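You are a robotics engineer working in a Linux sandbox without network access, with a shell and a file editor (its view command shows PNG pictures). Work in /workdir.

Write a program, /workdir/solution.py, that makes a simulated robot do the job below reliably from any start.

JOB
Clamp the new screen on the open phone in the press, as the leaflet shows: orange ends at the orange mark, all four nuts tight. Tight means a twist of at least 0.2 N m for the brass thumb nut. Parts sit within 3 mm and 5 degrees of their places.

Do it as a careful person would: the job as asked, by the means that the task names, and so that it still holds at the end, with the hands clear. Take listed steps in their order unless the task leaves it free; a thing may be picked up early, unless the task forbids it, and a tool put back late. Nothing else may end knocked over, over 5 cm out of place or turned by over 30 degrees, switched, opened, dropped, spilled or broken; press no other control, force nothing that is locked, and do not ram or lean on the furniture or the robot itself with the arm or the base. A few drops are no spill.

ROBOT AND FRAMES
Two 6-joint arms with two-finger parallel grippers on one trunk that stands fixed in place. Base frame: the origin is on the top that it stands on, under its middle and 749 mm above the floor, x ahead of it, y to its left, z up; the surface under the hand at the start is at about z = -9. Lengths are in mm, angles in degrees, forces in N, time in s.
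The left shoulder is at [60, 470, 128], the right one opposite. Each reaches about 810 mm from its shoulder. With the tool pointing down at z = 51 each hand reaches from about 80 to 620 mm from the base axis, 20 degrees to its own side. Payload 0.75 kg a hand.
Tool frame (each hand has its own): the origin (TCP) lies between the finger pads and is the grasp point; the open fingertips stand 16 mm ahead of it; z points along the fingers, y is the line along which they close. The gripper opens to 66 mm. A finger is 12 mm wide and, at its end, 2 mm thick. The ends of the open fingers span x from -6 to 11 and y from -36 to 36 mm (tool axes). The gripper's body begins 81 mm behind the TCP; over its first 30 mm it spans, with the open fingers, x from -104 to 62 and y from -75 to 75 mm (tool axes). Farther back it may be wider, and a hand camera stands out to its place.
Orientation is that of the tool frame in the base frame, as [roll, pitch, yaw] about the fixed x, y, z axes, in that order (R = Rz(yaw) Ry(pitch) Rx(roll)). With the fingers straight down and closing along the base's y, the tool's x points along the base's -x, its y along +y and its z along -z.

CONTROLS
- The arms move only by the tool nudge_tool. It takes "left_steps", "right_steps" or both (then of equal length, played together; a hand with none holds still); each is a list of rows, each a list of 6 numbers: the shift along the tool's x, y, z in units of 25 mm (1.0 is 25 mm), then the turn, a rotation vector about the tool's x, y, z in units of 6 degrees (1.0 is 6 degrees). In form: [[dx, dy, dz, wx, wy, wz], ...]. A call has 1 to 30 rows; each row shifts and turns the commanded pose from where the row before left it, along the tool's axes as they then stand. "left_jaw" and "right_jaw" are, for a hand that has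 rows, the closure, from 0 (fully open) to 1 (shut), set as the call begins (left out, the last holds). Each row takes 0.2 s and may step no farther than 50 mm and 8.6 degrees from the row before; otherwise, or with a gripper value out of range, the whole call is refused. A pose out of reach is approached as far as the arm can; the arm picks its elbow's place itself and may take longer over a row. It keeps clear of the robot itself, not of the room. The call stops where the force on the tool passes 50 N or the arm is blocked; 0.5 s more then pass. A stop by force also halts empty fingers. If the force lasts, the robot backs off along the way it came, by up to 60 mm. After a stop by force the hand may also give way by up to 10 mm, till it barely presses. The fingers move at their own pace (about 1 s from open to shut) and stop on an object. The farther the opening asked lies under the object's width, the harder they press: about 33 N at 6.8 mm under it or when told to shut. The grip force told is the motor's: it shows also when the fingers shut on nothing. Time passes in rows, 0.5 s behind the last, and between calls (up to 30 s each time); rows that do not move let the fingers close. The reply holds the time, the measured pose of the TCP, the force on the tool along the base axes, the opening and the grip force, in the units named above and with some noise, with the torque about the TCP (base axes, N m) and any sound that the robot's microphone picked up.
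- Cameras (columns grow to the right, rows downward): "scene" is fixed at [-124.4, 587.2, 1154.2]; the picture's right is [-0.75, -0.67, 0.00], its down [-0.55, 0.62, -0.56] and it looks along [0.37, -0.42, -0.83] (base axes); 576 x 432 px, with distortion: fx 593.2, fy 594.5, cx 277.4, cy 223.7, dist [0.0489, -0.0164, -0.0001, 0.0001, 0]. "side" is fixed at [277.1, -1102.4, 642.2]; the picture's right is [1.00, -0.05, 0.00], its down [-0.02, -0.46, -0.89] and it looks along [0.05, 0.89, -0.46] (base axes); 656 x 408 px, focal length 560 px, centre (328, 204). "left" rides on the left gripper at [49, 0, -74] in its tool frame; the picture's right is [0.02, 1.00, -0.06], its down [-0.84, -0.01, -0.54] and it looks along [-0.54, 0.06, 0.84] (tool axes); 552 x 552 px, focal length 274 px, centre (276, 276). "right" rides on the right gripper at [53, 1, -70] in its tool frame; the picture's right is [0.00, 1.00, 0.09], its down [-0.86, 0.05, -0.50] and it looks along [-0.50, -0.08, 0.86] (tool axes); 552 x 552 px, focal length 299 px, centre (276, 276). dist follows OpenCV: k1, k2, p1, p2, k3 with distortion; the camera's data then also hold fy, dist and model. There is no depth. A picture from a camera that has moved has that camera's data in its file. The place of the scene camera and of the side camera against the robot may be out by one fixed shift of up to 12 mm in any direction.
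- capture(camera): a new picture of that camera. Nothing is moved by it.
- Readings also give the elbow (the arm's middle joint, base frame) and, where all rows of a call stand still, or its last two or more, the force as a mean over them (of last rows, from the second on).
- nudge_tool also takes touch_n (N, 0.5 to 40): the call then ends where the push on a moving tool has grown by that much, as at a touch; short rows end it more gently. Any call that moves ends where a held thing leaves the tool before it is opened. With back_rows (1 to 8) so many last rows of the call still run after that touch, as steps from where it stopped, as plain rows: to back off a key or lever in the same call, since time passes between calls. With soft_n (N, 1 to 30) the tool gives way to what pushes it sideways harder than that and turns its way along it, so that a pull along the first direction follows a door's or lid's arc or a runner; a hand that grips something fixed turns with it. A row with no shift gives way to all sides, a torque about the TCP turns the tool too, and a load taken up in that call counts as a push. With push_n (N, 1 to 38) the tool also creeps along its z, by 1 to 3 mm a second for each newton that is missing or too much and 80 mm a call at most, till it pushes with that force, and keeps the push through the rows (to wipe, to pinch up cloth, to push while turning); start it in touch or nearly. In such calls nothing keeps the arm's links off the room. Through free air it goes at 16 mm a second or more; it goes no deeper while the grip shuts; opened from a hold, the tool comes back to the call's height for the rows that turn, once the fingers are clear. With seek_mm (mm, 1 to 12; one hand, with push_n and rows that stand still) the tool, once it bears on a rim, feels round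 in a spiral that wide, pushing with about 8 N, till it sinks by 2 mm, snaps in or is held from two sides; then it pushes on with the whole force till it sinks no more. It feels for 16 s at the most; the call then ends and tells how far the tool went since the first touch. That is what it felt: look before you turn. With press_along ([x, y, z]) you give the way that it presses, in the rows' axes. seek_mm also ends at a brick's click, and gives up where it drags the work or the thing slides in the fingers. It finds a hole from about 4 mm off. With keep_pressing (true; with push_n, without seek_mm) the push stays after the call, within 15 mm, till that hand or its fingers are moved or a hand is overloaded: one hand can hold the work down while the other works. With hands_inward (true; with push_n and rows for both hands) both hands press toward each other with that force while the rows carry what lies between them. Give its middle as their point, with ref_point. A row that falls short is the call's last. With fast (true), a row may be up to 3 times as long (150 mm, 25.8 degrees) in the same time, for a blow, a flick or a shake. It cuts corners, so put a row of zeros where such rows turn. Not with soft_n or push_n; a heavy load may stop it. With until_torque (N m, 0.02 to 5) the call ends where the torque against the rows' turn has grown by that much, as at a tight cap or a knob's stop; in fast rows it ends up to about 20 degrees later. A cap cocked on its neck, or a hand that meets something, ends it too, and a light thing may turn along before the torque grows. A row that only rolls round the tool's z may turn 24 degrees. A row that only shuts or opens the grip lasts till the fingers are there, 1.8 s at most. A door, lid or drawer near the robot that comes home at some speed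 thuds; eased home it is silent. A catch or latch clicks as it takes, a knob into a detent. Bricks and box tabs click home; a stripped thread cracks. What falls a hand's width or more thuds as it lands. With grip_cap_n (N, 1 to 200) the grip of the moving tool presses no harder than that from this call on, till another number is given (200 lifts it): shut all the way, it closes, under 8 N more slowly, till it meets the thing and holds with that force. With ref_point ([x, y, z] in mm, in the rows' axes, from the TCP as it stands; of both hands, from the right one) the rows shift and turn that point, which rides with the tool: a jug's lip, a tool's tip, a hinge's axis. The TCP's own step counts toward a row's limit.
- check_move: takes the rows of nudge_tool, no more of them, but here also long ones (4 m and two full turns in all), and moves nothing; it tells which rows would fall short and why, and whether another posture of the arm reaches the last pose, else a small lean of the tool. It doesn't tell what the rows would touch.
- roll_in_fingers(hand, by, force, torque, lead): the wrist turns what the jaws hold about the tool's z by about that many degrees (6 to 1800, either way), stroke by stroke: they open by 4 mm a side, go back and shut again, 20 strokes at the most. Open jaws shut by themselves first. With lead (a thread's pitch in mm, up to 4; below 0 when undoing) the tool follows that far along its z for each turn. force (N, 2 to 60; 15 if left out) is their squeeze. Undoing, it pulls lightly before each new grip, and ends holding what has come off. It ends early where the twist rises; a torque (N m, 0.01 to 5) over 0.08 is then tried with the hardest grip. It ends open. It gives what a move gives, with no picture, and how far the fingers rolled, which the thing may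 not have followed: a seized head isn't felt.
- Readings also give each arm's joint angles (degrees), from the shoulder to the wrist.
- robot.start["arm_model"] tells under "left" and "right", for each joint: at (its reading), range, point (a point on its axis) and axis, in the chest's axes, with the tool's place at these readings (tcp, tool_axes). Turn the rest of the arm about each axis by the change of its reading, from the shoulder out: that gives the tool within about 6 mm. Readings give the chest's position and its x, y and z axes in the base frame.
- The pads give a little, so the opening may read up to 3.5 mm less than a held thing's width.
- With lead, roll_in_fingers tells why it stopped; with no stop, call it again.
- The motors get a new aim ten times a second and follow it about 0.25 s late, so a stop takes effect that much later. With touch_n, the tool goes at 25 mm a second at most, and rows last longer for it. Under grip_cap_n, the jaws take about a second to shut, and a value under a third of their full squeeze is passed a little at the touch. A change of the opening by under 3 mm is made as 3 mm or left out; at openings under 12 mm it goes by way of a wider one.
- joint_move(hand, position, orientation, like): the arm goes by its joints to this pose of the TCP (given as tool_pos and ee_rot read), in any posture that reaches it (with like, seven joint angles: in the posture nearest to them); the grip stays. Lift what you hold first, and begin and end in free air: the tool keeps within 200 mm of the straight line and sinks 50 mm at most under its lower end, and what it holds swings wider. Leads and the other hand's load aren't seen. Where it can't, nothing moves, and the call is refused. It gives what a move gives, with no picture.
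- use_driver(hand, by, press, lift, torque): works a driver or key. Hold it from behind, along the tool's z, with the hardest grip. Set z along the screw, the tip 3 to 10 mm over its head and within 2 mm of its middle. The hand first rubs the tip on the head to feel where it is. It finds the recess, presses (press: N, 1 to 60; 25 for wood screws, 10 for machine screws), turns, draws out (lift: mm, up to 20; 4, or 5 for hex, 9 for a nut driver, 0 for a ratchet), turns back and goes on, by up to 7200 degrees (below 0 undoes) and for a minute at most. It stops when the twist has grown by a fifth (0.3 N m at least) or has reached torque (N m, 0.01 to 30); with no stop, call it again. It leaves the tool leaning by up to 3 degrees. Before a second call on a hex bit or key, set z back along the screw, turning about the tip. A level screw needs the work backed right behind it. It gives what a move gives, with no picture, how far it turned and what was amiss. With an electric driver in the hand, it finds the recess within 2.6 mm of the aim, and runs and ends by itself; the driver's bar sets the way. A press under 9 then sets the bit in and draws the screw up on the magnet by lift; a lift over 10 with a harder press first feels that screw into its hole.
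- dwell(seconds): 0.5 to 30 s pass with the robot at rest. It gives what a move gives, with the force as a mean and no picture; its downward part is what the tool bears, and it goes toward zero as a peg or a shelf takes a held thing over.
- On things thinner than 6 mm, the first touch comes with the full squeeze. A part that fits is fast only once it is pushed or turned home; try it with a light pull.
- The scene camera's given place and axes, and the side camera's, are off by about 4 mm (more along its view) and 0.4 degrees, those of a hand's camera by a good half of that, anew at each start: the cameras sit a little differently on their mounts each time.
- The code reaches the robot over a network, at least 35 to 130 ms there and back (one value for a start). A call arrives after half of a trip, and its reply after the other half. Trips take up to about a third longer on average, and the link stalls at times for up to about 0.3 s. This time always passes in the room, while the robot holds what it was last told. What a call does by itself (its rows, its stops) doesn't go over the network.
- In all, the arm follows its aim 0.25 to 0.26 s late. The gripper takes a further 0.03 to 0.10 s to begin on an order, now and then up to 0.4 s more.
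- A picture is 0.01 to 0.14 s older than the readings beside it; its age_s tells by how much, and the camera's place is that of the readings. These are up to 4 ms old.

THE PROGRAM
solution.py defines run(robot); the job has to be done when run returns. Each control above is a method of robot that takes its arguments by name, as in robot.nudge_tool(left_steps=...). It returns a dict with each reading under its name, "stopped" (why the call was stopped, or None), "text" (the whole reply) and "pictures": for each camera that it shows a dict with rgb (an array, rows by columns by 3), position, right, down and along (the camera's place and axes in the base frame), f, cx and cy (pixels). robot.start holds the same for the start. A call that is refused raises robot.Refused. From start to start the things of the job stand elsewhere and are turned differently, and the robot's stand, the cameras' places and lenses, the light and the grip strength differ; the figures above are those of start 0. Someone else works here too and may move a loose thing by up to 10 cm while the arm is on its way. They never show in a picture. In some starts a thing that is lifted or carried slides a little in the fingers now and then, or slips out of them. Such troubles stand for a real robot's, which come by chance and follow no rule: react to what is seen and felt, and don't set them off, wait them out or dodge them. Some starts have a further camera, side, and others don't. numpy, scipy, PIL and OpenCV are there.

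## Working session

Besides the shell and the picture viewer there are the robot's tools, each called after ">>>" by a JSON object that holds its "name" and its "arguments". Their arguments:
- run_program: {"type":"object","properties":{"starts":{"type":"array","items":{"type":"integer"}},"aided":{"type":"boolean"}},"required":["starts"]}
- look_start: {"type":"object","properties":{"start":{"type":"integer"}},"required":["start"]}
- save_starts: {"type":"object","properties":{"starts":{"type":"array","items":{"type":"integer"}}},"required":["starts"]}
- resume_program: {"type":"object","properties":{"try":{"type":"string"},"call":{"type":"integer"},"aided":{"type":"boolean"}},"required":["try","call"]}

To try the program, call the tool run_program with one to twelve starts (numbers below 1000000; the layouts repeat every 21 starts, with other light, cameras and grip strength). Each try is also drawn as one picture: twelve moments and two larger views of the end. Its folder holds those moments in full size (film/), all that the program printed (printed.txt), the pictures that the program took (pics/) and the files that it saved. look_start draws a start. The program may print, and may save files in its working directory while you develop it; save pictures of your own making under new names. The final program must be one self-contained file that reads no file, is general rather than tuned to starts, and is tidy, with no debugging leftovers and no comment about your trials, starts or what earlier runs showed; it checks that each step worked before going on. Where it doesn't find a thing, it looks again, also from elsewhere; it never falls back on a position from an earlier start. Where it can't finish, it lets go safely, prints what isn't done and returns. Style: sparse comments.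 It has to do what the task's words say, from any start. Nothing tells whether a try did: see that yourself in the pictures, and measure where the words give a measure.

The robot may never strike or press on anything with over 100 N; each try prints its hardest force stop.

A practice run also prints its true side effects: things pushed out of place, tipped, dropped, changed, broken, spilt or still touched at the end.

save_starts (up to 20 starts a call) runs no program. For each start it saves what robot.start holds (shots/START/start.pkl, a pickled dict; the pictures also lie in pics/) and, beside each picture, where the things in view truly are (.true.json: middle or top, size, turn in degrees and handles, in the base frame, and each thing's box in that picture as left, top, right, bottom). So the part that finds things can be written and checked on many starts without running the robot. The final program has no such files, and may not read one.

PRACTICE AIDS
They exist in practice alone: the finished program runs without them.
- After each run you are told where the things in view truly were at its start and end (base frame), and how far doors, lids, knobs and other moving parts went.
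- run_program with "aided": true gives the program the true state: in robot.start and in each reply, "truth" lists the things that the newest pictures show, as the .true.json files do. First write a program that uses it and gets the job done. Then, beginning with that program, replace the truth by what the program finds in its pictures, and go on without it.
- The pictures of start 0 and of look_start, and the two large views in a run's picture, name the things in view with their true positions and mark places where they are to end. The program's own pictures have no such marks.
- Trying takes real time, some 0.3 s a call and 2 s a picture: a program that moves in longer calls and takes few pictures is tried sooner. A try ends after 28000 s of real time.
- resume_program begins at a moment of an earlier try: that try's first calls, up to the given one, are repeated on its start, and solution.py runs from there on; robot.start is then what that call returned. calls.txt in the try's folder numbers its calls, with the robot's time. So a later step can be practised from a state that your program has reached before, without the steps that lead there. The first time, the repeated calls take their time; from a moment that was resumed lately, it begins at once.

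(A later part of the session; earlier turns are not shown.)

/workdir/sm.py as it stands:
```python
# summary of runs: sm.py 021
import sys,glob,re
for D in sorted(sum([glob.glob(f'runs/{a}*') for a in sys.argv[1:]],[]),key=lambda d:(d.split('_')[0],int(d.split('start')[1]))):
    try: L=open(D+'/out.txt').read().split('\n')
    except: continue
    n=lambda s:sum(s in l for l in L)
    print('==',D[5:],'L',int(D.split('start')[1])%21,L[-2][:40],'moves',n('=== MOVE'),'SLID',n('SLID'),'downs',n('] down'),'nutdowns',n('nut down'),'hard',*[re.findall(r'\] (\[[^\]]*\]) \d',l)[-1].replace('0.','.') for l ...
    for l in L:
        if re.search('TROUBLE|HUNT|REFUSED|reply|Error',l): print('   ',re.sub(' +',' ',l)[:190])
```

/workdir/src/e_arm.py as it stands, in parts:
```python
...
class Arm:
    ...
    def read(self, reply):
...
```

>>> {"name": "run_program", "arguments": {"starts": [22,2,4,5,6,7,8,9,11,12,13,14], "aided": true}}

```text
start 22: the program did not end by itself; ended at 124 s after 80 calls; force stops 0; side effects: none; picture: runs/021_start22/film.png
truly, at the start (base frame, mm): press base middle [293.0, 77.0, 25.0], turned 93.0 degrees; blue end nest middle [183.0, -7.0, 8.0], turned -144.0 degrees; blue end nest middle [28.0, 316.0, 8.0], turned -161.0 degrees; red bed block middle [122.0, 88.0, -2.0], turned -69.0 degrees; open phone body middle [259.0, -181.0, 9.0], turned -90.0 degrees; new screen middle [342.0, -173.0, 7.0], turned 106.0 degrees; green rubber pad middle [417.0, 55.0, -2.0], turned -73.0 degrees; pressure plate middle [441.0, -162.0, 9.0], turned 115.0 degrees; black cross bar middle [252.0, 252.0, -2.0], turned -70.0 degrees; black cross bar middle [266.0, 438.0, -2.0], turned 32.0 degrees; brass thumb nut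 middle [205.0, 290.0, 1.0], turned 82.0 degrees; brass thumb nut middle [89.0, 340.0, 1.0], turned 159.0 degrees; brass thumb nut middle [358.0, 288.0, 1.0], turned 173.0 degrees; brass thumb nut middle [175.0, 377.0, 1.0], turned -23.0 degrees; ribbed rest middle [346.0, -172.0, 0.0], turned -84.0 degrees; leaflet middle [570.0, 145.0, 129.0], turned -78.0 degrees
truly, at the end (base frame, mm): press base middle [293.0, 77.0, 25.0], turned 93.0 degrees; blue end nest middle [183.0, -7.0, 8.0], turned -144.0 degrees; blue end nest middle [28.0, 316.0, 8.0], turned -161.0 degrees; red bed block middle [122.0, 88.0, -2.0], turned -69.0 degrees; open phone body middle [259.0, -181.0, 9.0], turned -90.0 degrees; new screen middle [342.0, -173.0, 7.0], turned 106.0 degrees; green rubber pad middle [417.0, 55.0, -2.0], turned -73.0 degrees; pressure plate middle [441.0, -162.0, 9.0], turned 115.0 degrees; black cross bar middle [252.0, 252.0, -2.0], turned -70.0 degrees; black cross bar middle [266.0, 438.0, -2.0], turned 32.0 degrees; brass thumb nut middle [205.0, 290.0, 1.0], turned 82.0 degrees; brass thumb nut middle [89.0, 340.0, 1.0], turned 159.0 degrees; brass thumb nut middle [358.0, 288.0, 1.0], turned 173.0 degrees; brass thumb nut middle [175.0, 377.0, 1.0], turned -23.0 degrees; frame glue carton middle [431.0, 524.0, 31.0], turned -67.0 degrees; ribbed rest middle [346.0, -172.0, 0.0], turned -84.0 degrees

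start 2: the program ran to its end; ended at 1985 s after 1181 calls; force stops 0; side effects: none; picture: runs/021_start2/film.png
truly, at the start (base frame, mm): press base middle [293.0, -19.0, 30.0], turned -97.0 degrees; blue end nest middle [429.0, 95.0, 12.0], turned -42.0 degrees; blue end nest middle [135.0, 58.0, 12.0], turned -101.0 degrees; red bed block middle [167.0, -40.0, 1.0], turned 106.0 degrees; open phone body middle [395.0, -260.0, 11.0], turned -97.0 degrees; new screen middle [309.0, -224.0, 9.0], turned 70.0 degrees; green rubber pad middle [429.0, -25.0, 1.0], turned -86.0 degrees; pressure plate middle [223.0, -199.0, 11.0], turned 73.0 degrees; black cross bar middle [312.0, 171.0, 1.0], turned 77.0 degrees; black cross bar middle [225.0, 306.0, 1.0], turned 176.0 degrees; brass thumb nut middle [83.0, 165.0, 4.0], turned 9.0 degrees; brass thumb nut middle [164.0, 178.0, 4.0], turned 24.0 degrees; brass thumb nut middle [136.0, 126.0, 4.0], turned 137.0 degrees; brass thumb nut middle [334.0, 230.0, 4.0], turned 131.0 degrees; leaflet middle [588.0, -30.0, 135.0], turned -91.0 degrees; ribbed rest middle [308.0, -227.0, 2.0], turned -105.0 degrees
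truly, at the end (base frame, mm): press base middle [302.0, -36.0, 30.0], turned -99.0 degrees; blue end nest middle [312.0, 28.0, 27.0], turned 80.0 degrees; blue end nest middle [291.0, -99.0, 27.0], turned -100.0 degrees; red bed block middle [302.0, -36.0, 16.0], turned 80.0 degrees; open phone body middle [301.0, -35.0, 24.0], turned -99.0 degrees; new screen middle [301.0, -35.0, 29.0], turned -99.0 degrees; green rubber pad middle [301.0, -35.0, 34.0], turned -99.0 degrees; pressure plate middle [301.0, -34.0, 42.0], turned 81.0 degrees; black cross bar middle [308.0, 4.0, 51.0], turned 81.0 degrees; black cross bar middle [295.0, -77.0, 51.0], turned -99.0 degrees; brass thumb nut middle [345.0, -84.0, 63.0], turned 171.0 degrees; brass thumb nut middle [246.0, -68.0, 63.0], turned -92.0 degrees; brass thumb nut middle [358.0, -4.0, 63.0], turned 9.0 degrees; brass thumb nut middle [259.0, 13.0, 63.0], turned -132.0 degrees; brown link board middle [276.0, -447.0, 8.0], turned -97.0 degrees; green main board middle [341.0, -496.0, 9.0], turned -97.0 degrees

start 4: the program ran to its end; ended at 1717 s after 1019 calls; force stops 0; side effects: none; picture: runs/021_start4/film.png
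truly, at the start (base frame, mm): press base middle [244.0, 12.0, 27.0], turned -77.0 degrees; blue end nest middle [492.0, 246.0, 11.0], turned -73.0 degrees; blue end nest middle [388.0, 412.0, 11.0], turned 5.0 degrees; red bed block middle [343.0, 130.0, 1.0], turned 38.0 degrees; open phone body middle [443.0, -220.0, 11.0], turned -64.0 degrees; new screen middle [348.0, -212.0, 9.0], turned 82.0 degrees; green rubber pad middle [488.0, 6.0, 1.0], turned -97.0 degrees; pressure plate middle [256.0, -210.0, 11.0], turned -75.0 degrees; black cross bar middle [397.0, -28.0, 2.0], turned -164.0 degrees; black cross bar middle [552.0, 322.0, 2.0], turned 122.0 degrees; brass thumb nut middle [280.0, 163.0, 4.0], turned -68.0 degrees; brass thumb nut middle [209.0, 219.0, 4.0], turned 27.0 degrees; brass thumb nut middle [355.0, 303.0, 4.0], turned 160.0 degrees; brass thumb nut middle [308.0, 331.0, 4.0], turned -17.0 degrees; ribbed rest middle [350.0, -213.0, 3.0], turned -91.0 degrees; leaflet middle [630.0, -18.0, 123.0], turned -96.0 degrees
truly, at the end (base frame, mm): press base middle [240.0, 17.0, 27.0], turned -80.0 degrees; blue end nest middle [250.0, -38.0, 24.0], turned -80.0 degrees; blue end nest middle [230.0, 72.0, 24.0], turned 101.0 degrees; red bed block middle [240.0, 17.0, 14.0], turned -80.0 degrees; open phone body middle [239.0, 16.0, 21.0], turned -80.0 degrees; new screen middle [240.0, 17.0, 26.0], turned -79.0 degrees; green rubber pad middle [240.0, 18.0, 31.0], turned -80.0 degrees; pressure plate middle [240.0, 17.0, 38.0], turned -80.0 degrees; black cross bar middle [234.0, 52.0, 45.0], turned -80.0 degrees; black cross bar middle [246.0, -18.0, 45.0], turned -80.0 degrees; brass thumb nut middle [190.0, 44.0, 56.0], turned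 -92.0 degrees; brass thumb nut middle [277.0, 60.0, 56.0], turned 150.0 degrees; brass thumb nut middle [203.0, -26.0, 56.0], turned 87.0 degrees; brass thumb nut middle [290.0, -10.0, 56.0], turned 87.0 degrees; brown link board middle [287.0, -452.0, 10.0], turned -71.0 degrees; green main board middle [367.0, -469.0, 11.0], turned -71.0 degrees

start 5: the program ran to its end; ended at 1707 s after 1020 calls; force stops 0; side effects: none; picture: runs/021_start5/film.png
truly, at the start (base frame, mm): press base middle [235.0, 20.0, 23.0], turned 13.0 degrees; blue end nest middle [276.0, 169.0, 6.0], turned -60.0 degrees; blue end nest middle [431.0, 215.0, 6.0], turned 56.0 degrees; red bed block middle [468.0, 352.0, -5.0], turned 97.0 degrees; open phone body middle [316.0, -234.0, 6.0], turned 103.0 degrees; new screen middle [389.0, -196.0, 4.0], turned -77.0 degrees; green rubber pad middle [468.0, -3.0, -5.0], turned -68.0 degrees; pressure plate middle [474.0, -164.0, 6.0], turned -65.0 degrees; black cross bar middle [314.0, 454.0, -5.0], turned 16.0 degrees; black cross bar middle [162.0, 182.0, -5.0], turned 19.0 degrees; brass thumb nut middle [81.0, 298.0, -2.0], turned -80.0 degrees; brass thumb nut middle [151.0, 318.0, -2.0], turned -52.0 degrees; brass thumb nut middle [267.0, 232.0, -2.0], turned -111.0 degrees; brass thumb nut middle [303.0, 278.0, -2.0], turned 74.0 degrees; green main board middle [424.0, -475.0, 4.0], turned -70.0 degrees; brown link board middle [343.0, -453.0, 2.0], turned -70.0 degrees
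truly, at the end (base frame, mm): press base middle [242.0, 13.0, 23.0], turned 10.0 degrees; blue end nest middle [182.0, 3.0, 20.0], turned -170.0 degrees; blue end nest middle [302.0, 24.0, 20.0], turned 10.0 degrees; red bed block middle [241.0, 14.0, 9.0], turned 10.0 degrees; open phone body middle [242.0, 14.0, 17.0], turned 10.0 degrees; new screen middle [242.0, 14.0, 22.0], turned 10.0 degrees; green rubber pad middle [242.0, 13.0, 27.0], turned -170.0 degrees; pressure plate middle [241.0, 13.0, 35.0], turned -170.0 degrees; black cross bar middle [204.0, 6.0, 43.0], turned -170.0 degrees; black cross bar middle [281.0, 19.0, 43.0], turned 10.0 degrees; brass thumb nut middle [195.0, 54.0, 55.0], turned -148.0 degrees; brass thumb nut middle [272.0, 68.0, 55.0], turned -153.0 degrees; brass thumb nut middle [212.0, -41.0, 55.0], turned 117.0 degrees; brass thumb nut middle [289.0, -27.0, 55.0], turned 152.0 degrees; white sim reader middle [306.0, -512.0, 3.0], turned -70.0 degrees; silver shield can middle [277.0, -431.0, 3.0], turned -70.0 degrees

start 6: the program ran to its end; ended at 1898 s after 1162 calls; force stops 0; side effects: none; picture: runs/021_start6/film.png
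truly, at the start (base frame, mm): press base middle [290.0, -45.0, 22.0], turned -88.0 degrees; blue end nest middle [62.0, 233.0, 5.0], turned 19.0 degrees; blue end nest middle [388.0, 216.0, 5.0], turned -162.0 degrees; red bed block middle [379.0, 335.0, -6.0], turned 51.0 degrees; open phone body middle [362.0, -242.0, 5.0], turned 108.0 degrees; new screen middle [256.0, -245.0, 3.0], turned -95.0 degrees; green rubber pad middle [423.0, -44.0, -6.0], turned -94.0 degrees; pressure plate middle [156.0, -233.0, 5.0], turned 96.0 degrees; black cross bar middle [141.0, -8.0, -5.0], turned -152.0 degrees; black cross bar middle [348.0, 104.0, -5.0], turned 112.0 degrees; brass thumb nut middle [225.0, 137.0, -3.0], turned -47.0 degrees; brass thumb nut middle [206.0, 248.0, -3.0], turned 112.0 degrees; brass thumb nut middle [327.0, 163.0, -3.0], turned -175.0 degrees; brass thumb nut middle [285.0, 301.0, -3.0], turned -90.0 degrees; ribbed rest middle [252.0, -241.0, -4.0], turned -93.0 degrees; frame glue carton middle [584.0, 320.0, 60.0], turned -30.0 degrees
truly, at the end (base frame, mm): press base middle [288.0, -41.0, 22.0], turned -91.0 degrees; blue end nest middle [286.0, -101.0, 19.0], turned -92.0 degrees; blue end nest middle [290.0, 20.0, 19.0], turned 89.0 degrees; red bed block middle [288.0, -41.0, 8.0], turned -92.0 degrees; open phone body middle [288.0, -41.0, 16.0], turned -91.0 degrees; new screen middle [288.0, -41.0, 21.0], turned -92.0 degrees; green rubber pad middle [288.0, -41.0, 26.0], turned 89.0 degrees; pressure plate middle [287.0, -41.0, 33.0], turned -92.0 degrees; black cross bar middle [287.0, -80.0, 41.0], turned -91.0 degrees; black cross bar middle [289.0, -3.0, 41.0], turned -91.0 degrees; brass thumb nut middle [240.0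, -78.0, 53.0], turned -165.0 degrees; brass thumb nut middle [336.0, -4.0, 53.0], turned -42.0 degrees; brass thumb nut middle [242.0, -1.0, 53.0], turned -107.0 degrees; brass thumb nut middle [335.0, -80.0, 53.0], turned 131.0 degrees; white phone battery middle [315.0, -462.0, 4.0], turned -85.0 degrees; brown link board middle [256.0, -502.0, 1.0], turned -85.0 degrees

start 7: the program did not end by itself; ended at 119 s after 80 calls; force stops 0; side effects: none; picture: runs/021_start7/film.png
truly, at the start (base frame, mm): press base middle [272.0, 36.0, 27.0], turned -152.0 degrees; blue end nest middle [47.0, 150.0, 10.0], turned -14.0 degrees; blue end nest middle [529.0, 275.0, 10.0], turned -82.0 degrees; red bed block middle [397.0, 98.0, -1.0], turned 150.0 degrees; open phone body middle [264.0, -217.0, 10.0], turned -107.0 degrees; new screen middle [350.0, -229.0, 8.0], turned -99.0 degrees; green rubber pad middle [468.0, -40.0, -1.0], turned -93.0 degrees; pressure plate middle [443.0, -237.0, 10.0], turned -70.0 degrees; black cross bar middle [381.0, -65.0, 0.0], turned -166.0 degrees; black cross bar middle [450.0, 188.0, 0.0], turned 7.0 degrees; brass thumb nut middle [331.0, 258.0, 2.0], turned -41.0 degrees; brass thumb nut middle [158.0, 362.0, 2.0], turned -143.0 degrees; brass thumb nut middle [393.0, 202.0, 2.0], turned 126.0 degrees; brass thumb nut middle [223.0, 263.0, 2.0], turned -176.0 degrees; ribbed rest middle [352.0, -227.0, 1.0], turned -96.0 degrees; frame glue carton middle [651.0, 336.0, 41.0], turned -64.0 degrees
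truly, at the end (base frame, mm): press base middle [272.0, 36.0, 27.0], turned -152.0 degrees; blue end nest middle [47.0, 150.0, 10.0], turned -14.0 degrees; blue end nest middle [529.0, 275.0, 10.0], turned -82.0 degrees; red bed block middle [397.0, 98.0, -1.0], turned 150.0 degrees; open phone body middle [264.0, -217.0, 10.0], turned -107.0 degrees; new screen middle [350.0, -229.0, 8.0], turned -99.0 degrees; green rubber pad middle [468.0, -40.0, -1.0], turned -93.0 degrees; pressure plate middle [443.0, -237.0, 10.0], turned -70.0 degrees; black cross bar middle [381.0, -65.0, 0.0], turned -166.0 degrees; black cross bar middle [450.0, 188.0, 0.0], turned 7.0 degrees; brass thumb nut middle [331.0, 258.0, 2.0], turned -41.0 degrees; brass thumb nut middle [158.0, 362.0, 2.0], turned -143.0 degrees; brass thumb nut middle [393.0, 202.0, 2.0], turned 126.0 degrees; brass thumb nut middle [223.0, 263.0, 2.0], turned -176.0 degrees; ribbed rest middle [352.0, -227.0, 1.0], turned -96.0 degrees; green camera middle [110.0, 621.0, 14.0], turned -44.0 degrees

start 8: the program ran to its end; ended at 1447 s after 857 calls; force stops 0; side effects: none; picture: runs/021_start8/film.png
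truly, at the start (base frame, mm): press base middle [280.0, 91.0, 25.0], turned -81.0 degrees; blue end nest middle [351.0, 365.0, 8.0], turned -29.0 degrees; blue end nest middle [439.0, 348.0, 8.0], turned -131.0 degrees; red bed block middle [406.0, 258.0, -2.0], turned -120.0 degrees; open phone body middle [237.0, -162.0, 8.0], turned -88.0 degrees; new screen middle [325.0, -176.0, 5.0], turned 82.0 degrees; green rubber pad middle [403.0, 69.0, -2.0], turned -96.0 degrees; pressure plate middle [423.0, -182.0, 7.0], turned -96.0 degrees; black cross bar middle [132.0, -11.0, -2.0], turned -41.0 degrees; black cross bar middle [36.0, 296.0, -2.0], turned -119.0 degrees; brass thumb nut middle [228.0, 319.0, 1.0], turned -72.0 degrees; brass thumb nut middle [173.0, 353.0, 1.0], turned -76.0 degrees; brass thumb nut middle [205.0, 249.0, 1.0], turned -155.0 degrees; brass thumb nut middle [236.0, 418.0, 1.0], turned 21.0 degrees; green main board middle [375.0, -453.0, 8.0], turned -95.0 degrees; phone frame middle [455.0, -415.0, 11.0], turned -95.0 degrees
truly, at the end (base frame, mm): press base middle [281.0, 90.0, 25.0], turned -80.0 degrees; blue end nest middle [271.0, 148.0, 22.0], turned 100.0 degrees; blue end nest middle [292.0, 33.0, 22.0], turned -80.0 degrees; red bed block middle [281.0, 91.0, 11.0], turned 100.0 degrees; open phone body middle [282.0, 91.0, 19.0], turned -80.0 degrees; new screen middle [282.0, 91.0, 23.0], turned -80.0 degrees; green rubber pad middle [282.0, 91.0, 29.0], turned 100.0 degrees; pressure plate middle [281.0, 91.0, 36.0], turned -80.0 degrees; black cross bar middle [287.0, 54.0, 44.0], turned 99.0 degrees; black cross bar middle [275.0, 126.0, 44.0], turned -80.0 degrees; brass thumb nut middle [333.0, 61.0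, 55.0], turned 165.0 degrees; brass thumb nut middle [229.0, 119.0, 55.0], turned 70.0 degrees; brass thumb nut middle [320.0, 135.0, 55.0], turned 81.0 degrees; brass thumb nut middle [242.0, 46.0, 55.0], turned -111.0 degrees; white sim reader middle [256.0, -437.0, 7.0], turned -95.0 degrees; brown link board middle [313.0, -402.0, 6.0], turned -95.0 degrees

start 9: the program ran to its end; ended at 1480 s after 893 calls; force stops 0; side effects: none; picture: runs/021_start9/film.png
truly, at the start (base frame, mm): press base middle [320.0, 12.0, 32.0], turned -88.0 degrees; blue end nest middle [153.0, -98.0, 14.0], turned -117.0 degrees; blue end nest middle [408.0, 400.0, 14.0], turned 167.0 degrees; red bed block middle [160.0, 12.0, 4.0], turned 68.0 degrees; open phone body middle [184.0, -256.0, 14.0], turned -102.0 degrees; new screen middle [278.0, -249.0, 12.0], turned 89.0 degrees; green rubber pad middle [447.0, 27.0, 4.0], turned -88.0 degrees; pressure plate middle [355.0, -254.0, 14.0], turned -94.0 degrees; black cross bar middle [223.0, 202.0, 4.0], turned -24.0 degrees; black cross bar middle [217.0, 401.0, 4.0], turned -82.0 degrees; brass thumb nut middle [111.0, 118.0, 7.0], turned 128.0 degrees; brass thumb nut middle [338.0, 247.0, 7.0], turned -108.0 degrees; brass thumb nut middle [403.0, 145.0, 7.0], turned 163.0 degrees; brass thumb nut middle [300.0, 282.0, 7.0], turned 134.0 degrees; ribbed rest middle [272.0, -248.0, 5.0], turned -97.0 degrees; leaflet middle [603.0, 33.0, 142.0], turned -88.0 degrees
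truly, at the end (base frame, mm): press base middle [326.0, 10.0, 32.0], turned -86.0 degrees; blue end nest middle [329.0, -52.0, 29.0], turned -87.0 degrees; blue end nest middle [322.0, 71.0, 29.0], turned 93.0 degrees; red bed block middle [325.0, 9.0, 18.0], turned -87.0 degrees; open phone body middle [325.0, 9.0, 26.0], turned -86.0 degrees; new screen middle [325.0, 9.0, 31.0], turned -86.0 degrees; green rubber pad middle [325.0, 10.0, 36.0], turned -86.0 degrees; pressure plate middle [325.0, 9.0, 43.0], turned 93.0 degrees; black cross bar middle [322.0, 48.0, 51.0], turned 94.0 degrees; black cross bar middle [328.0, -30.0, 51.0], turned 94.0 degrees; brass thumb nut middle [376.0, -26.0, 63.0], turned 9.0 degrees; brass thumb nut middle [275.0, 45.0, 63.0], turned -140.0 degrees; brass thumb nut middle [371.0, 52.0, 63.0], turned -141.0 degrees; brass thumb nut middle [280.0, -32.0, 63.0], turned -12.0 degrees; brown link board middle [283.0, -444.0, 11.0], turned -101.0 degrees; green main board middle [337.0, -498.0, 13.0], turned -101.0 degrees

start 11: the program ran to its end; ended at 2901 s after 1814 calls; force stops 0; side effects: none; picture: runs/021_start11/film.png
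truly, at the start (base frame, mm): press base middle [304.0, -51.0, 31.0], turned -175.0 degrees; blue end nest middle [378.0, 145.0, 13.0], turned -80.0 degrees; blue end nest middle [75.0, 323.0, 13.0], turned -72.0 degrees; red bed block middle [333.0, 333.0, 1.0], turned 149.0 degrees; open phone body middle [431.0, -233.0, 12.0], turned 84.0 degrees; new screen middle [349.0, -235.0, 9.0], turned -97.0 degrees; green rubber pad middle [449.0, 20.0, 1.0], turned -89.0 degrees; pressure plate middle [266.0, -233.0, 11.0], turned -95.0 degrees; black cross bar middle [202.0, 73.0, 2.0], turned -70.0 degrees; black cross bar middle [434.0, 295.0, 2.0], turned 156.0 degrees; brass thumb nut middle [184.0, 289.0, 5.0], turned 83.0 degrees; brass thumb nut middle [241.0, 356.0, 5.0], turned -55.0 degrees; brass thumb nut middle [281.0, 210.0, 5.0], turned -18.0 degrees; brass thumb nut middle [300.0, 280.0, 5.0], turned 46.0 degrees; ribbed rest middle [353.0, -232.0, 2.0], turned -85.0 degrees; leaflet middle [608.0, -3.0, 137.0], turned -92.0 degrees
truly, at the end (base frame, mm): press base middle [304.0, -50.0, 31.0], turned -176.0 degrees; blue end nest middle [367.0, -46.0, 27.0], turned 4.0 degrees; blue end nest middle [241.0, -54.0, 27.0], turned -176.0 degrees; red bed block middle [304.0, -50.0, 16.0], turned 4.0 degrees; open phone body middle [304.0, -49.0, 24.0], turned -176.0 degrees; new screen middle [304.0, -50.0, 29.0], turned -176.0 degrees; green rubber pad middle [304.0, -50.0, 35.0], turned 4.0 degrees; pressure plate middle [304.0, -51.0, 42.0], turned 4.0 degrees; black cross bar middle [344.0, -47.0, 51.0], turned 4.0 degrees; black cross bar middle [264.0, -52.0, 51.0], turned 3.0 degrees; brass thumb nut middle [159.0, 93.0, 5.0], turned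 76.0 degrees; brass thumb nut middle [260.0, -3.0, 63.0], turned -83.0 degrees; brass thumb nut middle [341.0, 2.0, 63.0], turned -84.0 degrees; brass thumb nut middle [267.0, -103.0, 63.0], turned -80.0 degrees; brown link board middle [290.0, -462.0, 8.0], turned -88.0 degrees; white phone battery middle [359.0, -425.0, 10.0], turned -88.0 degrees
Stopped, as a nut could not be fitted. Not done: nut.

start 12: the program ran to its end; ended at 1501 s after 896 calls; force stops 0; side effects: none; picture: runs/021_start12/film.png
truly, at the start (base frame, mm): press base middle [178.0, -32.0, 26.0], turned -72.0 degrees; blue end nest middle [312.0, -35.0, 8.0], turned -69.0 degrees; blue end nest middle [391.0, 354.0, 8.0], turned -170.0 degrees; red bed block middle [223.0, 160.0, -4.0], turned -1.0 degrees; open phone body middle [434.0, -217.0, 8.0], turned 104.0 degrees; new screen middle [353.0, -229.0, 5.0], turned -77.0 degrees; green rubber pad middle [415.0, 6.0, -4.0], turned -99.0 degrees; pressure plate middle [272.0, -255.0, 7.0], turned 92.0 degrees; black cross bar middle [99.0, 319.0, -3.0], turned -23.0 degrees; black cross bar middle [109.0, 132.0, -3.0], turned -88.0 degrees; brass thumb nut middle [343.0, 133.0, 0.0], turned 58.0 degrees; brass thumb nut middle [244.0, 359.0, 0.0], turned -172.0 degrees; brass thumb nut middle [295.0, 213.0, 0.0], turned 64.0 degrees; brass thumb nut middle [288.0, 272.0, 0.0], turned -111.0 degrees; ribbed rest middle [350.0, -229.0, -2.0], turned -69.0 degrees; leaflet middle [579.0, 12.0, 123.0], turned -89.0 degrees
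truly, at the end (base frame, mm): press base middle [178.0, -33.0, 26.0], turned -72.0 degrees; blue end nest middle [197.0, -93.0, 23.0], turned -72.0 degrees; blue end nest middle [158.0, 28.0, 23.0], turned 108.0 degrees; red bed block middle [178.0, -32.0, 11.0], turned -73.0 degrees; open phone body middle [177.0, -32.0, 19.0], turned -72.0 degrees; new screen middle [177.0, -32.0, 24.0], turned -72.0 degrees; green rubber pad middle [178.0, -32.0, 30.0], turned 107.0 degrees; pressure plate middle [178.0, -31.0, 37.0], turned 108.0 degrees; black cross bar middle [165.0, 5.0, 46.0], turned 107.0 degrees; black cross bar middle [190.0, -71.0, 46.0], turned -72.0 degrees; brass thumb nut middle [213.0, 21.0, 58.0], turned -156.0 degrees; brass thumb nut middle [238.0, -56.0, 58.0], turned 11.0 degrees; brass thumb nut middle [143.0, -86.0, 58.0], turned 96.0 degrees; brass thumb nut middle [118.0, -10.0, 58.0], turned 91.0 degrees; brown link board middle [310.0, -445.0, 5.0], turned -66.0 degrees; white sim reader middle [274.0, -503.0, 6.0], turned -66.0 degrees

start 13: the program ran to its end; ended at 1628 s after 992 calls; force stops 0; side effects: none; picture: runs/021_start13/film.png
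truly, at the start (base frame, mm): press base middle [256.0, 83.0, 30.0], turned 169.0 degrees; blue end nest middle [318.0, -96.0, 12.0], turned -115.0 degrees; blue end nest middle [520.0, 182.0, 12.0], turned 6.0 degrees; red bed block middle [516.0, 328.0, 1.0], turned -158.0 degrees; open phone body middle [465.0, -226.0, 12.0], turned -74.0 degrees; new screen middle [360.0, -243.0, 9.0], turned 96.0 degrees; green rubber pad middle [444.0, -64.0, 1.0], turned -127.0 degrees; pressure plate middle [263.0, -254.0, 11.0], turned 76.0 degrees; black cross bar middle [416.0, 111.0, 2.0], turned 152.0 degrees; black cross bar middle [321.0, 386.0, 2.0], turned -100.0 degrees; brass thumb nut middle [238.0, 194.0, 4.0], turned 128.0 degrees; brass thumb nut middle [322.0, 340.0, 4.0], turned -154.0 degrees; brass thumb nut middle [391.0, 256.0, 4.0], turned 63.0 degrees; brass thumb nut middle [458.0, 362.0, 4.0], turned -141.0 degrees; ribbed rest middle [357.0, -247.0, 3.0], turned -88.0 degrees; leaflet middle [645.0, -7.0, 131.0], turned -99.0 degrees
truly, at the end (base frame, mm): press base middle [256.0, 82.0, 30.0], turned 169.0 degrees; blue end nest middle [195.0, 94.0, 27.0], turned 169.0 degrees; blue end nest middle [316.0, 70.0, 27.0], turned -11.0 degrees; red bed block middle [257.0, 82.0, 16.0], turned -11.0 degrees; open phone body middle [256.0, 81.0, 24.0], turned 169.0 degrees; new screen middle [257.0, 82.0, 28.0], turned 169.0 degrees; green rubber pad middle [257.0, 83.0, 34.0], turned -11.0 degrees; pressure plate middle [256.0, 82.0, 41.0], turned 169.0 degrees; black cross bar middle [217.0, 89.0, 50.0], turned 169.0 degrees; black cross bar middle [295.0, 74.0, 50.0], turned 168.0 degrees; brass thumb nut middle [285.0, 27.0, 62.0], turned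 148.0 degrees; brass thumb nut middle [208.0, 42.0, 62.0], turned 38.0 degrees; brass thumb nut middle [304.0, 122.0, 62.0], turned -114.0 degrees; brass thumb nut middle [227.0, 138.0, 62.0], turned 76.0 degrees; brown link board middle [284.0, -431.0, 8.0], turned -90.0 degrees; green main board middle [353.0, -474.0, 10.0], turned -90.0 degrees

start 14: the program did not end by itself; ended at 249 s after 172 calls; force stops 0; side effects: none; picture: runs/021_start14/film.png
truly, at the start (base frame, mm): press base middle [334.0, 92.0, 26.0], turned -94.0 degrees; blue end nest middle [441.0, 352.0, 7.0], turned -172.0 degrees; blue end nest middle [252.0, 208.0, 7.0], turned 138.0 degrees; red bed block middle [396.0, 254.0, -4.0], turned -143.0 degrees; open phone body middle [469.0, -176.0, 7.0], turned -82.0 degrees; new screen middle [370.0, -187.0, 4.0], turned -94.0 degrees; green rubber pad middle [463.0, 73.0, -4.0], turned -83.0 degrees; pressure plate middle [275.0, -181.0, 6.0], turned -85.0 degrees; black cross bar middle [128.0, 117.0, -4.0], turned -143.0 degrees; black cross bar middle [178.0, -4.0, -4.0], turned -94.0 degrees; brass thumb nut middle [101.0, 248.0, -1.0], turned -173.0 degrees; brass thumb nut middle [101.0, 348.0, -1.0], turned -163.0 degrees; brass thumb nut middle [357.0, 300.0, -1.0], turned 132.0 degrees; brass thumb nut middle [265.0, 379.0, -1.0], turned -107.0 degrees; ribbed rest middle [369.0, -190.0, -3.0], turned -98.0 degrees; leaflet middle [613.0, 59.0, 121.0], turned -87.0 degrees
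truly, at the end (base frame, mm): press base middle [334.0, 92.0, 26.0], turned -94.0 degrees; blue end nest middle [527.0, 334.0, 7.0], turned -167.0 degrees; blue end nest middle [331.0, 28.0, 22.0], turned -94.0 degrees; red bed block middle [334.0, 93.0, 11.0], turned 86.0 degrees; open phone body middle [469.0, -176.0, 7.0], turned -82.0 degrees; new screen middle [370.0, -187.0, 4.0], turned -94.0 degrees; green rubber pad middle [463.0, 73.0, -4.0], turned -83.0 degrees; pressure plate middle [275.0, -181.0, 6.0], turned -85.0 degrees; black cross bar middle [128.0, 117.0, -4.0], turned -143.0 degrees; black cross bar middle [178.0, -4.0, -4.0], turned -94.0 degrees; brass thumb nut middle [101.0, 248.0, -1.0], turned -173.0 degrees; brass thumb nut middle [101.0, 348.0, -1.0], turned -163.0 degrees; brass thumb nut middle [357.0, 300.0, -1.0], turned 132.0 degrees; brass thumb nut middle [265.0, 379.0, -1.0], turned -107.0 degrees; white sim reader middle [265.0, -468.0, 4.0], turned -93.0 degrees; brown link board middle [322.0, -429.0, 3.0], turned -93.0 degrees
```

```bash
cd /workdir; python3 sm.py 021 | cut -c1-250; for k in 22 7 14; do tail -3 runs/021_start$k/out.txt | cut -c1-200; cat runs/021_start$k/printed.txt; done
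```

```text
== 021_start2 L 2 [1181] cpu 111 t 1984.9 moves 14 SLID 12 downs 14 nutdowns 19 hard [.18 .25 .36] [.17 .1  .07 .02 .18 .28 .35 .33 .21] [.2  .11 .02 .23 .25 .33 .29 .25 .15] [.17 .1  .08 .3  .34 .33 .27 .21 .12] 
    [101] reply nudge_tool ['stopped in row 8 (right hand): the held thing left the tool; the commanded pose is now the measured one']
    [101] TROUBLE the right arm stopped (stopped in row 8 (right hand): the held thing left the tool; the commanded pose is now the measured one)
    [116] HUNT bed [ 0.7 0.75 0.64 289.2 ] [285. -19. 17.] yaw 83 tilt 2 from [284. -21. 32.] TRUE [([293.0, -19.0, 16.0], 82.0, 0)]
    [644] TROUBLE the nut has swung in the fingers
    [1128] TROUBLE something is in the left arm's way
    [1138] TROUBLE the nut has been moved
== 021_start4 L 4 [1019] cpu 119 t 1716.7 moves 14 SLID 4 downs 14 nutdowns 5 hard [.16 .2  .23 .29 .18 .05 .07 .16 .01] [ .16  .1  -.11  .18  .28  .22  .02  .05  .2 ] [ .17  .12 -.01  .15  .26  .27  .17  .07  .13] [ .23  .29  .25 -.01  .03  .17  .17
    [120] TROUBLE the nest is not where it was
    [134] HUNT nest [ 0.62 0.66 0.6 209.3 ] [311. 467. 14.] yaw 7 tilt 93 from [394. 412. 1.] TRUE [([306.0, 465.0, 11.0], 10.0, 0)]
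    [144] HUNT nest [ 0.75 0.81 0.72 523.7 ] [312. 467. 14.] yaw 9 tilt 1 from [324. 469. 15.] TRUE [([306.0, 465.0, 11.0], 10.0, 0)]
    [829] TROUBLE something is in the left arm's way
    [858] reply nudge_tool ['stopped in row 4 (right hand): the held thing left the tool; the commanded pose is now the measured one']
    [858] TROUBLE the right arm stopped (stopped in row 4 (right hand): the held thing left the tool; the commanded pose is now the measured one)
== 021_start5 L 5 [1020] cpu 107 t 1707.3 moves 15 SLID 4 downs 14 nutdowns 5 hard [ .28  .24  .18  .11  .18  .16 -.06  .04  .34] [.22 .21 .15 .03 .1  .32 .24 .21 .07] [.26 .25 .22 .13 .15 .04 .13 .33 .24] [ .33  .3   .28  .03  .15  .21 -.08 -.12  . 
    [527] reply nudge_tool ['stopped in row 4 (left hand): the held thing left the tool; the commanded pose is now the measured one']
    [527] TROUBLE the left arm stopped (stopped in row 4 (left hand): the held thing left the tool; the commanded pose is now the measured one)
    [690] TROUBLE the nut is not where it was
    [703] HUNT nut [ 0.76 0.79 0.75 171.42] [249. 302. 2.] yaw -60 tilt 3 from [262. 230. -5.] TRUE [([289.0, -27.0, 55.0], 152.0, 0)]
    [713] HUNT nut [ 0.78 0.79 0.79 172.32] [249. 302. 2.] yaw -55 tilt 1 from [249. 302. -6.] TRUE [([289.0, -27.0, 55.0], 152.0, 0)]
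    [869] TROUBLE the nut has swung in the fingers
    [876] reply nudge_tool ["left hand out of reach, approached as far as the arm can: row 4 (row 4: the arm would meet the robot's body; short by 7.0 mm and 0.0 degrees)"]
    [890] HUNT nut [ 0.84 0.86 0.82 144.16] [ 78. 295. 1.] yaw 1 tilt 2 from [ 77. 297. 19.] TRUE [([289.0, -27.0, 55.0], 152.0, 0)]
== 021_start6 L 6 [1162] cpu 138 t 1898.2 moves 17 SLID 14 downs 15 nutdowns 18 hard [.2  .14 .33 .36] [.18 .12 .22 .29 .36] [.18 .19 .26 .36] [.28 .18 .12 .27 .37] 
    [125] HUNT nest [ 0.6 0.75 0.65 497.3 ] [ 64. 233. 7.] yaw 19 tilt 0 from [ 62. 235. -6.] TRUE [([62.0, 233.0, 5.0], 19.0, 0)]
    [230] reply nudge_tool ['stopped in row 6 (right hand): the held thing left the tool; the commanded pose is now the measured one']
    [230] TROUBLE the right arm stopped (stopped in row 6 (right hand): the held thing left the tool; the commanded pose is now the measured one)
    [245] HUNT phone [ 0.78 0.86 0.72 787.9 ] [ 365. -240. 9.] yaw 109 tilt 1 from [ 366. -241. 58.] TRUE [([361.0, -242.0, 5.0], 108.0, 0)]
    [406] TROUBLE the bar has been moved
    [834] TROUBLE the nut is not where it was
    [849] HUNT nut [ 0.74 0.76 0.74 172.44] [241. -75. 62.] yaw 120 tilt 0 from [250. -84. 55.] TRUE [([238.0, -76.0, 59.0], 171.0, 0)]
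== 021_start7 L 7 [80] misfit [0.71 2.4  0.87 2.9  0.94] - moves 0 SLID 0 downs 0 nutdowns 0 hard 
== 021_start8 L 8 [857] cpu 109 t 1446.5 moves 14 SLID 3 downs 14 nutdowns 6 hard [.35 .37] [.31 .41] [.2  .11 .21 .24 .37] [.28 .28 .31 .37] 
== 021_start9 L 9 [893] cpu 93 t 1480.2 moves 13 SLID 4 downs 14 nutdowns 6 hard [.31 .21 .17 .31 .39] [.38] [.36] [.23 .12 .22 .34 .34 .41] [.38] 
    [806] reply nudge_tool ['stopped in row 5 (left hand): the held thing left the tool; the commanded pose is now the measured one']
    [806] TROUBLE the left arm stopped (stopped in row 5 (left hand): the held thing left the tool; the commanded pose is now the measured one)
== 021_start11 L 11 [1814] cpu 212 t 2901.0 moves 30 SLID 32 downs 14 nutdowns 68 hard [ .31  .25  .04  .16  .17 -.09  .01  .   -.09] [.27 .37] [.37] Stopped, as a nut could not be fitted. Not done: nut.
    [442] TROUBLE the nut has swung in the fingers
    [519] TROUBLE the nut has swung in the fingers
    [590] TROUBLE the nut has swung in the fingers
    [816] TROUBLE the nut has swung in the fingers
    [1166] TROUBLE the nut does not go onto its stud
    [1244] TROUBLE something is in the right arm's way
    [1543] TROUBLE the nut has swung in the fingers
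    [1636] TROUBLE the nut does not go onto its stud
    [1639] reply joint_move ['stopped (right hand): the held thing left the tool; the commanded pose is now the measured one']
    [1654] HUNT nut [ 0.75 0.78 0.76 173.44] [ 348. -105. 73.] yaw 36 tilt 0 from [ 350. -102. 88.] TRUE [([348.0, -97.0, 71.0], 109.0, 0)]
    [1692] TROUBLE the nut has swung in the fingers
    [1798] TROUBLE the nut does not go onto its stud
== 021_start12 L 12 [896] cpu 94 t 1501.0 moves 13 SLID 6 downs 14 nutdowns 6 hard [.26 .17 .4 ] [.28 .34 .34 .25 .29 .36] [.15 .16 .3  .32 .24 .13 .27 .46] [.5] 
== 021_start13 L 13 [992] cpu 108 t 1627.9 moves 17 SLID 4 downs 14 nutdowns 5 hard [.26 .23 .17 .24 .23 .3  .38] [.27 .33 .38] [.24 .29 .31 .33 .41] [.18 .28 .37] 
    [122] TROUBLE the nest is not where it was
    [135] HUNT nest [ 0.79 0.82 0.77 532.3 ] [483. 148. 14.] yaw 1 tilt 0 from [520. 185. -0.] TRUE [([481.0, 146.0, 12.0], 0.0, 0)]
    [364] reply nudge_tool ['stopped in row 7 (left hand): the held thing left the tool; the commanded pose is now the measured one']
    [364] TROUBLE the left arm stopped (stopped in row 7 (left hand): the held thing left the tool; the commanded pose is now the measured one)
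    [381] HUNT pad [ 0.83 0.87 0.77 425.5 ] [159. -80. 0.] yaw -1 tilt 0 from [158. -82. 56.] TRUE [([156.0, -81.0, 1.0], 179.0, 0)]
== 021_start14 L 14 [159] TROUBLE the nest is not where it w moves 3 SLID 0 downs 2 nutdowns 0 hard 
    [159] TROUBLE the nest is not where it was
== 021_start22 L 1 [80] misfit [0.83 2.89 0.95 1.66 2.31] - moves 0 SLID 0 downs 0 nutdowns 0 hard 
[77] calib right 0.62 0.57
[80] calib right 0.7 0.63
[80] misfit [0.83 2.89 0.95 1.66 2.31] -4.912087227653047 0.9744860637533247
[77] calib right 0.67 0.61
[80] calib right 0.72 0.66
[80] misfit [0.71 2.4  0.87 2.9  0.94] -1.2075812770455414 1.0186168554294568
[156] locate nest 0.83 0.77 115 [-0.26 -0.27 -0.04  0.13  0.24  0.03]
[159] locate nest 0.13 0.02 142 [-1.18  4.56 -0.81  0.29 -0.14 -5.63]
[159] TROUBLE the nest is not where it was
```

```bash
cd /workdir && free -m; cat /sys/fs/cgroup/memory.max /sys/fs/cgroup/memory.peak /sys/fs/cgroup/memory.events 2>&1; cat /sys/fs/cgroup/memory/memory.{limit_in_bytes,max_usage_in_bytes,oom_control} 2>&1; dmesg 2>/dev/null | tail -5; df -h /workdir | tail -1; du -sh runs; ls -la --time-style=full-iso runs/021_start*/out.txt; ls runs/021_start22
```

```text
               total        used        free      shared  buff/cache   available
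Mem:            3983         359        3565          13         289        3624
Swap:              0           0           0
cat: /sys/fs/cgroup/memory.max: No such file or directory
cat: /sys/fs/cgroup/memory.peak: No such file or directory
cat: /sys/fs/cgroup/memory.events: No such file or directory
9223372036854771712
4009156608
oom_kill_disable 0
under_oom 0
oom_kill 0
/dev/vda        252G  4.3G   77G   6% /
2.6G	runs
-rw-r--r-- 1 agent agent 58176 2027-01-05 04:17:42.428141860 +0000 runs/021_start11/out.txt
-rw-r--r-- 1 agent agent 23248 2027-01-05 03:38:45.872043308 +0000 runs/021_start12/out.txt
-rw-r--r-- 1 agent agent 24916 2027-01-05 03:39:37.400045481 +0000 runs/021_start13/out.txt
-rw-r--r-- 1 agent agent  4356 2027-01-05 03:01:49.563949827 +0000 runs/021_start14/out.txt
-rw-r--r-- 1 agent agent 31294 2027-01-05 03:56:38.504088549 +0000 runs/021_start2/out.txt
-rw-r--r-- 1 agent agent   416 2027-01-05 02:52:02.195925053 +0000 runs/021_start22/out.txt
-rw-r--r-- 1 agent agent 25252 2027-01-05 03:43:08.000054364 +0000 runs/021_start4/out.txt
-rw-r--r-- 1 agent agent 25437 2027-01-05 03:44:06.284056822 +0000 runs/021_start5/out.txt
-rw-r--r-- 1 agent agent 32093 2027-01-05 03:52:38.396078422 +0000 runs/021_start6/out.txt
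-rw-r--r-- 1 agent agent   422 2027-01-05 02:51:59.387924935 +0000 runs/021_start7/out.txt
-rw-r--r-- 1 agent agent 23164 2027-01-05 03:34:01.056031295 +0000 runs/021_start8/out.txt
-rw-r--r-- 1 agent agent 23405 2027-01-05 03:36:40.740038030 +0000 runs/021_start9/out.txt
calls.txt
film
film.png
out.txt
pics
printed.txt
solution.py
```

```bash
cd /workdir && cat > n3.py <<'EOF'
import sys,glob,re,numpy as np
for D in sorted(sum([glob.glob(f'runs/{a}*') for a in sys.argv[1:]],[])):
    L=open(D+'/out.txt').read().split('\n');out=''
    for l in L:
        v=[np.array(x.split(),float) for x in re.findall(r'\[([-\d\. e]+)\]',l)[1:]]
        if 'misfit' in l: sc=l.split()[-1][:5]
        if 'MOVE nut' in l: out+='\n  '+l.split()[0]+' '.join(l.split(']')[2].split()[1:3])+':'
        if 'lined up' in l and out: out+=f' |{np.hypot(*v[1][:2]):.1f}'
        if 'nut down' in l: out+=f' {v[0][2]:.1f}/{v[1][2]:.1f}'+(lambda t:'t'+t if t!='0' else '')(l.split('tilt ')[1].split()[0])
        if 'regrip 0.0' in l: out+=f" R{l.split(' TRUE')[0].split()[-1]}/{v[1][2]}"
        if 'stroke' in l and '[]' not in l: out+=' W'+l.split()[2]
        if 'TROUBLE' in l and out: out+=' X'
    if out: print(D,sc,out)
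EOF
python3 n3.py 021 | cut -c1-210
```

```text
runs/021_start11 1.072 
  [399]0 left: |1.4 0.0/-2.7t7 -0.1/-2.8t7 |3.1 0.5/-3.5t15 X
  [456]0 left: |1.5 -0.5/-0.8 -0.6/-0.8 |2.2 -0.1/-0.8 -0.2/-0.8 |0.6 -0.4/-0.8 -0.5/-0.8 |4.0 0.4/-2.7t14 X
  [531]0 left: |0.4 -0.4/-0.8 -0.5/-0.8 |2.4 -0.6/-0.8 -0.7/-0.8 |0.4 -0.7/-0.8 -0.7/-0.8 |1.4 -2.1/-3.5t15 X
  [604]0 left: |1.1 0.2/-0.8t2 0.1/-0.8t2 |0.2 0.5/-0.8t5 0.5/-0.8t5 |1.2 -0.8/-0.8 R-1.7/-1.8 W2300.0
  [791]2 left: |2.4 -0.3/-3.1t12 X
  [829]2 left: |1.1 -0.4/-0.8 -0.5/-0.8 |1.3 -0.4/-0.8 -0.6/-0.8 |1.1 -0.7/-0.8 -0.8/-0.8 R-2.0/-1.8 W2280.0
  [1016]None left:
  [1041]None left:
  [1068]None left:
  [1095]3 right: |0.4 -1.2/-0.8 -1.2/-0.8 |0.4 -0.7/-0.8 -0.6/-0.8 |6.8 0.3/-1.5t6 0.2/-0.8 |0.9 -0.1/-0.8 -0.1/-0.8 X
  [1179]None left:
  [1207]None left:
  [1232]3 right: X
  [1248]None left:
  [1276]3 right: |1.0 -0.4/-0.8 -0.3/-0.8 |0.4 -0.5/-0.8 -0.3/-0.8 |0.4 -0.5/-0.8t1 -0.5/-0.8t1 |0.4 -0.6/-0.8 R-0.9/-1.8 W2260.0
  [1455]None left:
  [1483]1 right: |0.7 -0.6/-0.8 -0.4/-0.8 |3.0 -0.2/-0.8 0.0/-0.8 |0.7 0.5/-2.8t10 X
  [1557]1 right: |0.7 -0.7/-0.8 -0.4/-0.8 |0.7 -0.3/-0.8 -0.1/-0.8 |0.3 0.2/-0.8 0.5/-0.8 |0.3 -0.0/-0.8 0.1/-0.8 X
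  [1654]1 right: |1.8 0.9/-2.0t7 0.3/-2.6t7 |3.7 -0.3/-2.8t7 X
  [1707]None left:
  [1739]1 right: |1.7 -0.7/-0.8 -0.5/-0.8 |2.0 -0.4/-0.8t1 -0.3/-0.8t1 |0.7 -0.5/-0.8 -0.4/-0.8 |0.3 -0.4/-0.8 -0.1/-0.8 X
runs/021_start12 1.070 
  [409]3 left: |1.1 -1.5/-2.7t6 R-2.1/-1.8 W2020.0
  [538]1 left: |1.6 -2.6/-1.8 R-3.5/-2.8 W1740.0
  [648]2 left: |1.1 -0.9/-2.8t6 -1.0/-2.8t5 |1.1 -2.5/-1.8 R-2.8/-2.8 W1840.0
  [790]0 left: |1.0 -2.1/-1.8 R-2.9/-2.8 W1720.0
runs/021_start13 1.041 
  [520]0 left: |1.0 -1.8/-2.4 R-2.5/-3.4 W1740.0
  [645]1 left: |1.6 -0.5/-3.3t6 -2.0/-2.4 R-1.9/-2.4 W1860.0
  [766]2 left: |1.6 -2.7/-2.4 R-3.0/-3.4 W1700.0
  [872]3 left: |1.6 -3.1/-2.4 R-2.3/-2.4 W1840.0
runs/021_start2 1.077 
  [420]1 left: |1.0 -0.4/-0.4 -0.5/-0.4 |2.2 0.3/-0.4 0.2/-0.4 |0.3 0.2/-0.4 0.2/-0.4 |0.3 -0.6/-0.4t1 R-1.5/-1.4 W2280.0
  [617]0 left: |0.6 1.1/-1.9t12 X
  [657]0 left: |1.7 -0.2/0.6t1 -1.5/-0.4 R-2.3/-1.4 W2180.0
  [804]2 left: |1.7 -1.8/-0.4 R-2.0/-1.4 W2320.0
  [960]3 left: |1.0 0.8/-0.4t6 -0.1/-1.4t5 |2.0 -0.9/-0.4 -1.1/-2.4t7 |2.0 0.5/-1.3t7 0.0/-1.4t7 |1.0 0.7/-1.4t7 -1.0/-0.4 R-4.5/-1.4 X X W2220.0
runs/021_start4 0.945 
  [430]3 left: |0.1 -1.6/-2.1 R-2.4/-3.1 W1820.0 W1820.0 W1820.0
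  [585]1 left: |1.0 -0.7/-3.1t5 -1.7/-2.1 R-2.7/-3.1 W1760.0
  [699]2 left: |1.7 -1.4/-2.1 R-1.8/-3.1 W1880.0 X X W1880.0
  [894]0 left: |1.7 -1.9/-2.1 R-2.4/-3.1 W1720.0
runs/021_start5 1.038 
  [412]2 left: |1.1 -2.5/-2.8 R-2.9/-2.8 X W1900.0
  [562]3 left: |1.8 -2.5/-2.8 R-2.6/-2.8 W1740.0
  [682]0 left: X
  [713]0 left: |1.6 -2.8/-2.8 R-2.9/-2.8 W1880.0
  [843]1 left: |1.2 0.2/-3.5t15 X
  [890]1 left: |1.2 -1.8/-2.8 R-2.7/-2.8 W1720.0
runs/021_start6 1.012 
  [481]1 left: |2.2 0.3/0.5t1 -1.0/-1.4 |2.2 -0.1/-2.4t8 -0.1/-2.4t7 |1.4 -0.4/-1.4t5 -0.4/-1.4t5 |1.1 -0.8/-1.5 R-2.0/-1.5 W2040.0
  [659]0 left: |0.4 -2.3/-1.5 R-2.8/-1.5 W2000.0
  [787]2 left: |1.2 -0.1/-0.4t5 -0.9/-1.4t5 |2.1 -1.0/0.2t2 -1.3/-1.4t7 R-2.5/-1.5 X
  [849]3 right: |2.5 -0.4/-2.6t7 -0.4/-2.6t7 |1.1 -1.0/-1.4 -1.1/-1.4 |2.4 -1.4/-1.4 R-1.3/-1.4 W2120.0
  [1012]2 left: |1.4 -1.6/-1.4 R-2.3/-1.4 W2160.0
runs/021_start8 0.989 
  [405]1 left: |2.2 -2.4/-2.9 R-3.2/-3.9 W1600.0
  [508]3 left: |1.6 -2.1/-2.9 R-2.9/-3.9 W1660.0
  [609]2 left: |2.4 -0.9/-3.8t7 -1.1/-3.8t6 |0.3 -2.1/-2.9 R-2.2/-2.9 W1700.0
  [730]None left:
  [756]0 left: |1.6 -2.2/-2.9 R-2.8/-3.9 W1560.0
runs/021_start9 1.029 
  [404]1 left: |2.2 -2.0/-2.7t6 R-3.1/-2.8 W1880.0
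  [532]0 left: |0.8 -2.5/-2.8 R-3.1/-2.8 W1580.0
  [632]2 left: |1.2 -1.0/-0.8t1 -1.5/-1.8 R-2.2/-2.8 W1740.0 W1740.0
  [751]3 left: |1.8 -1.3/-1.8t2 -1.4/-0.8 R-2.8/-2.8 X W1660.0
```

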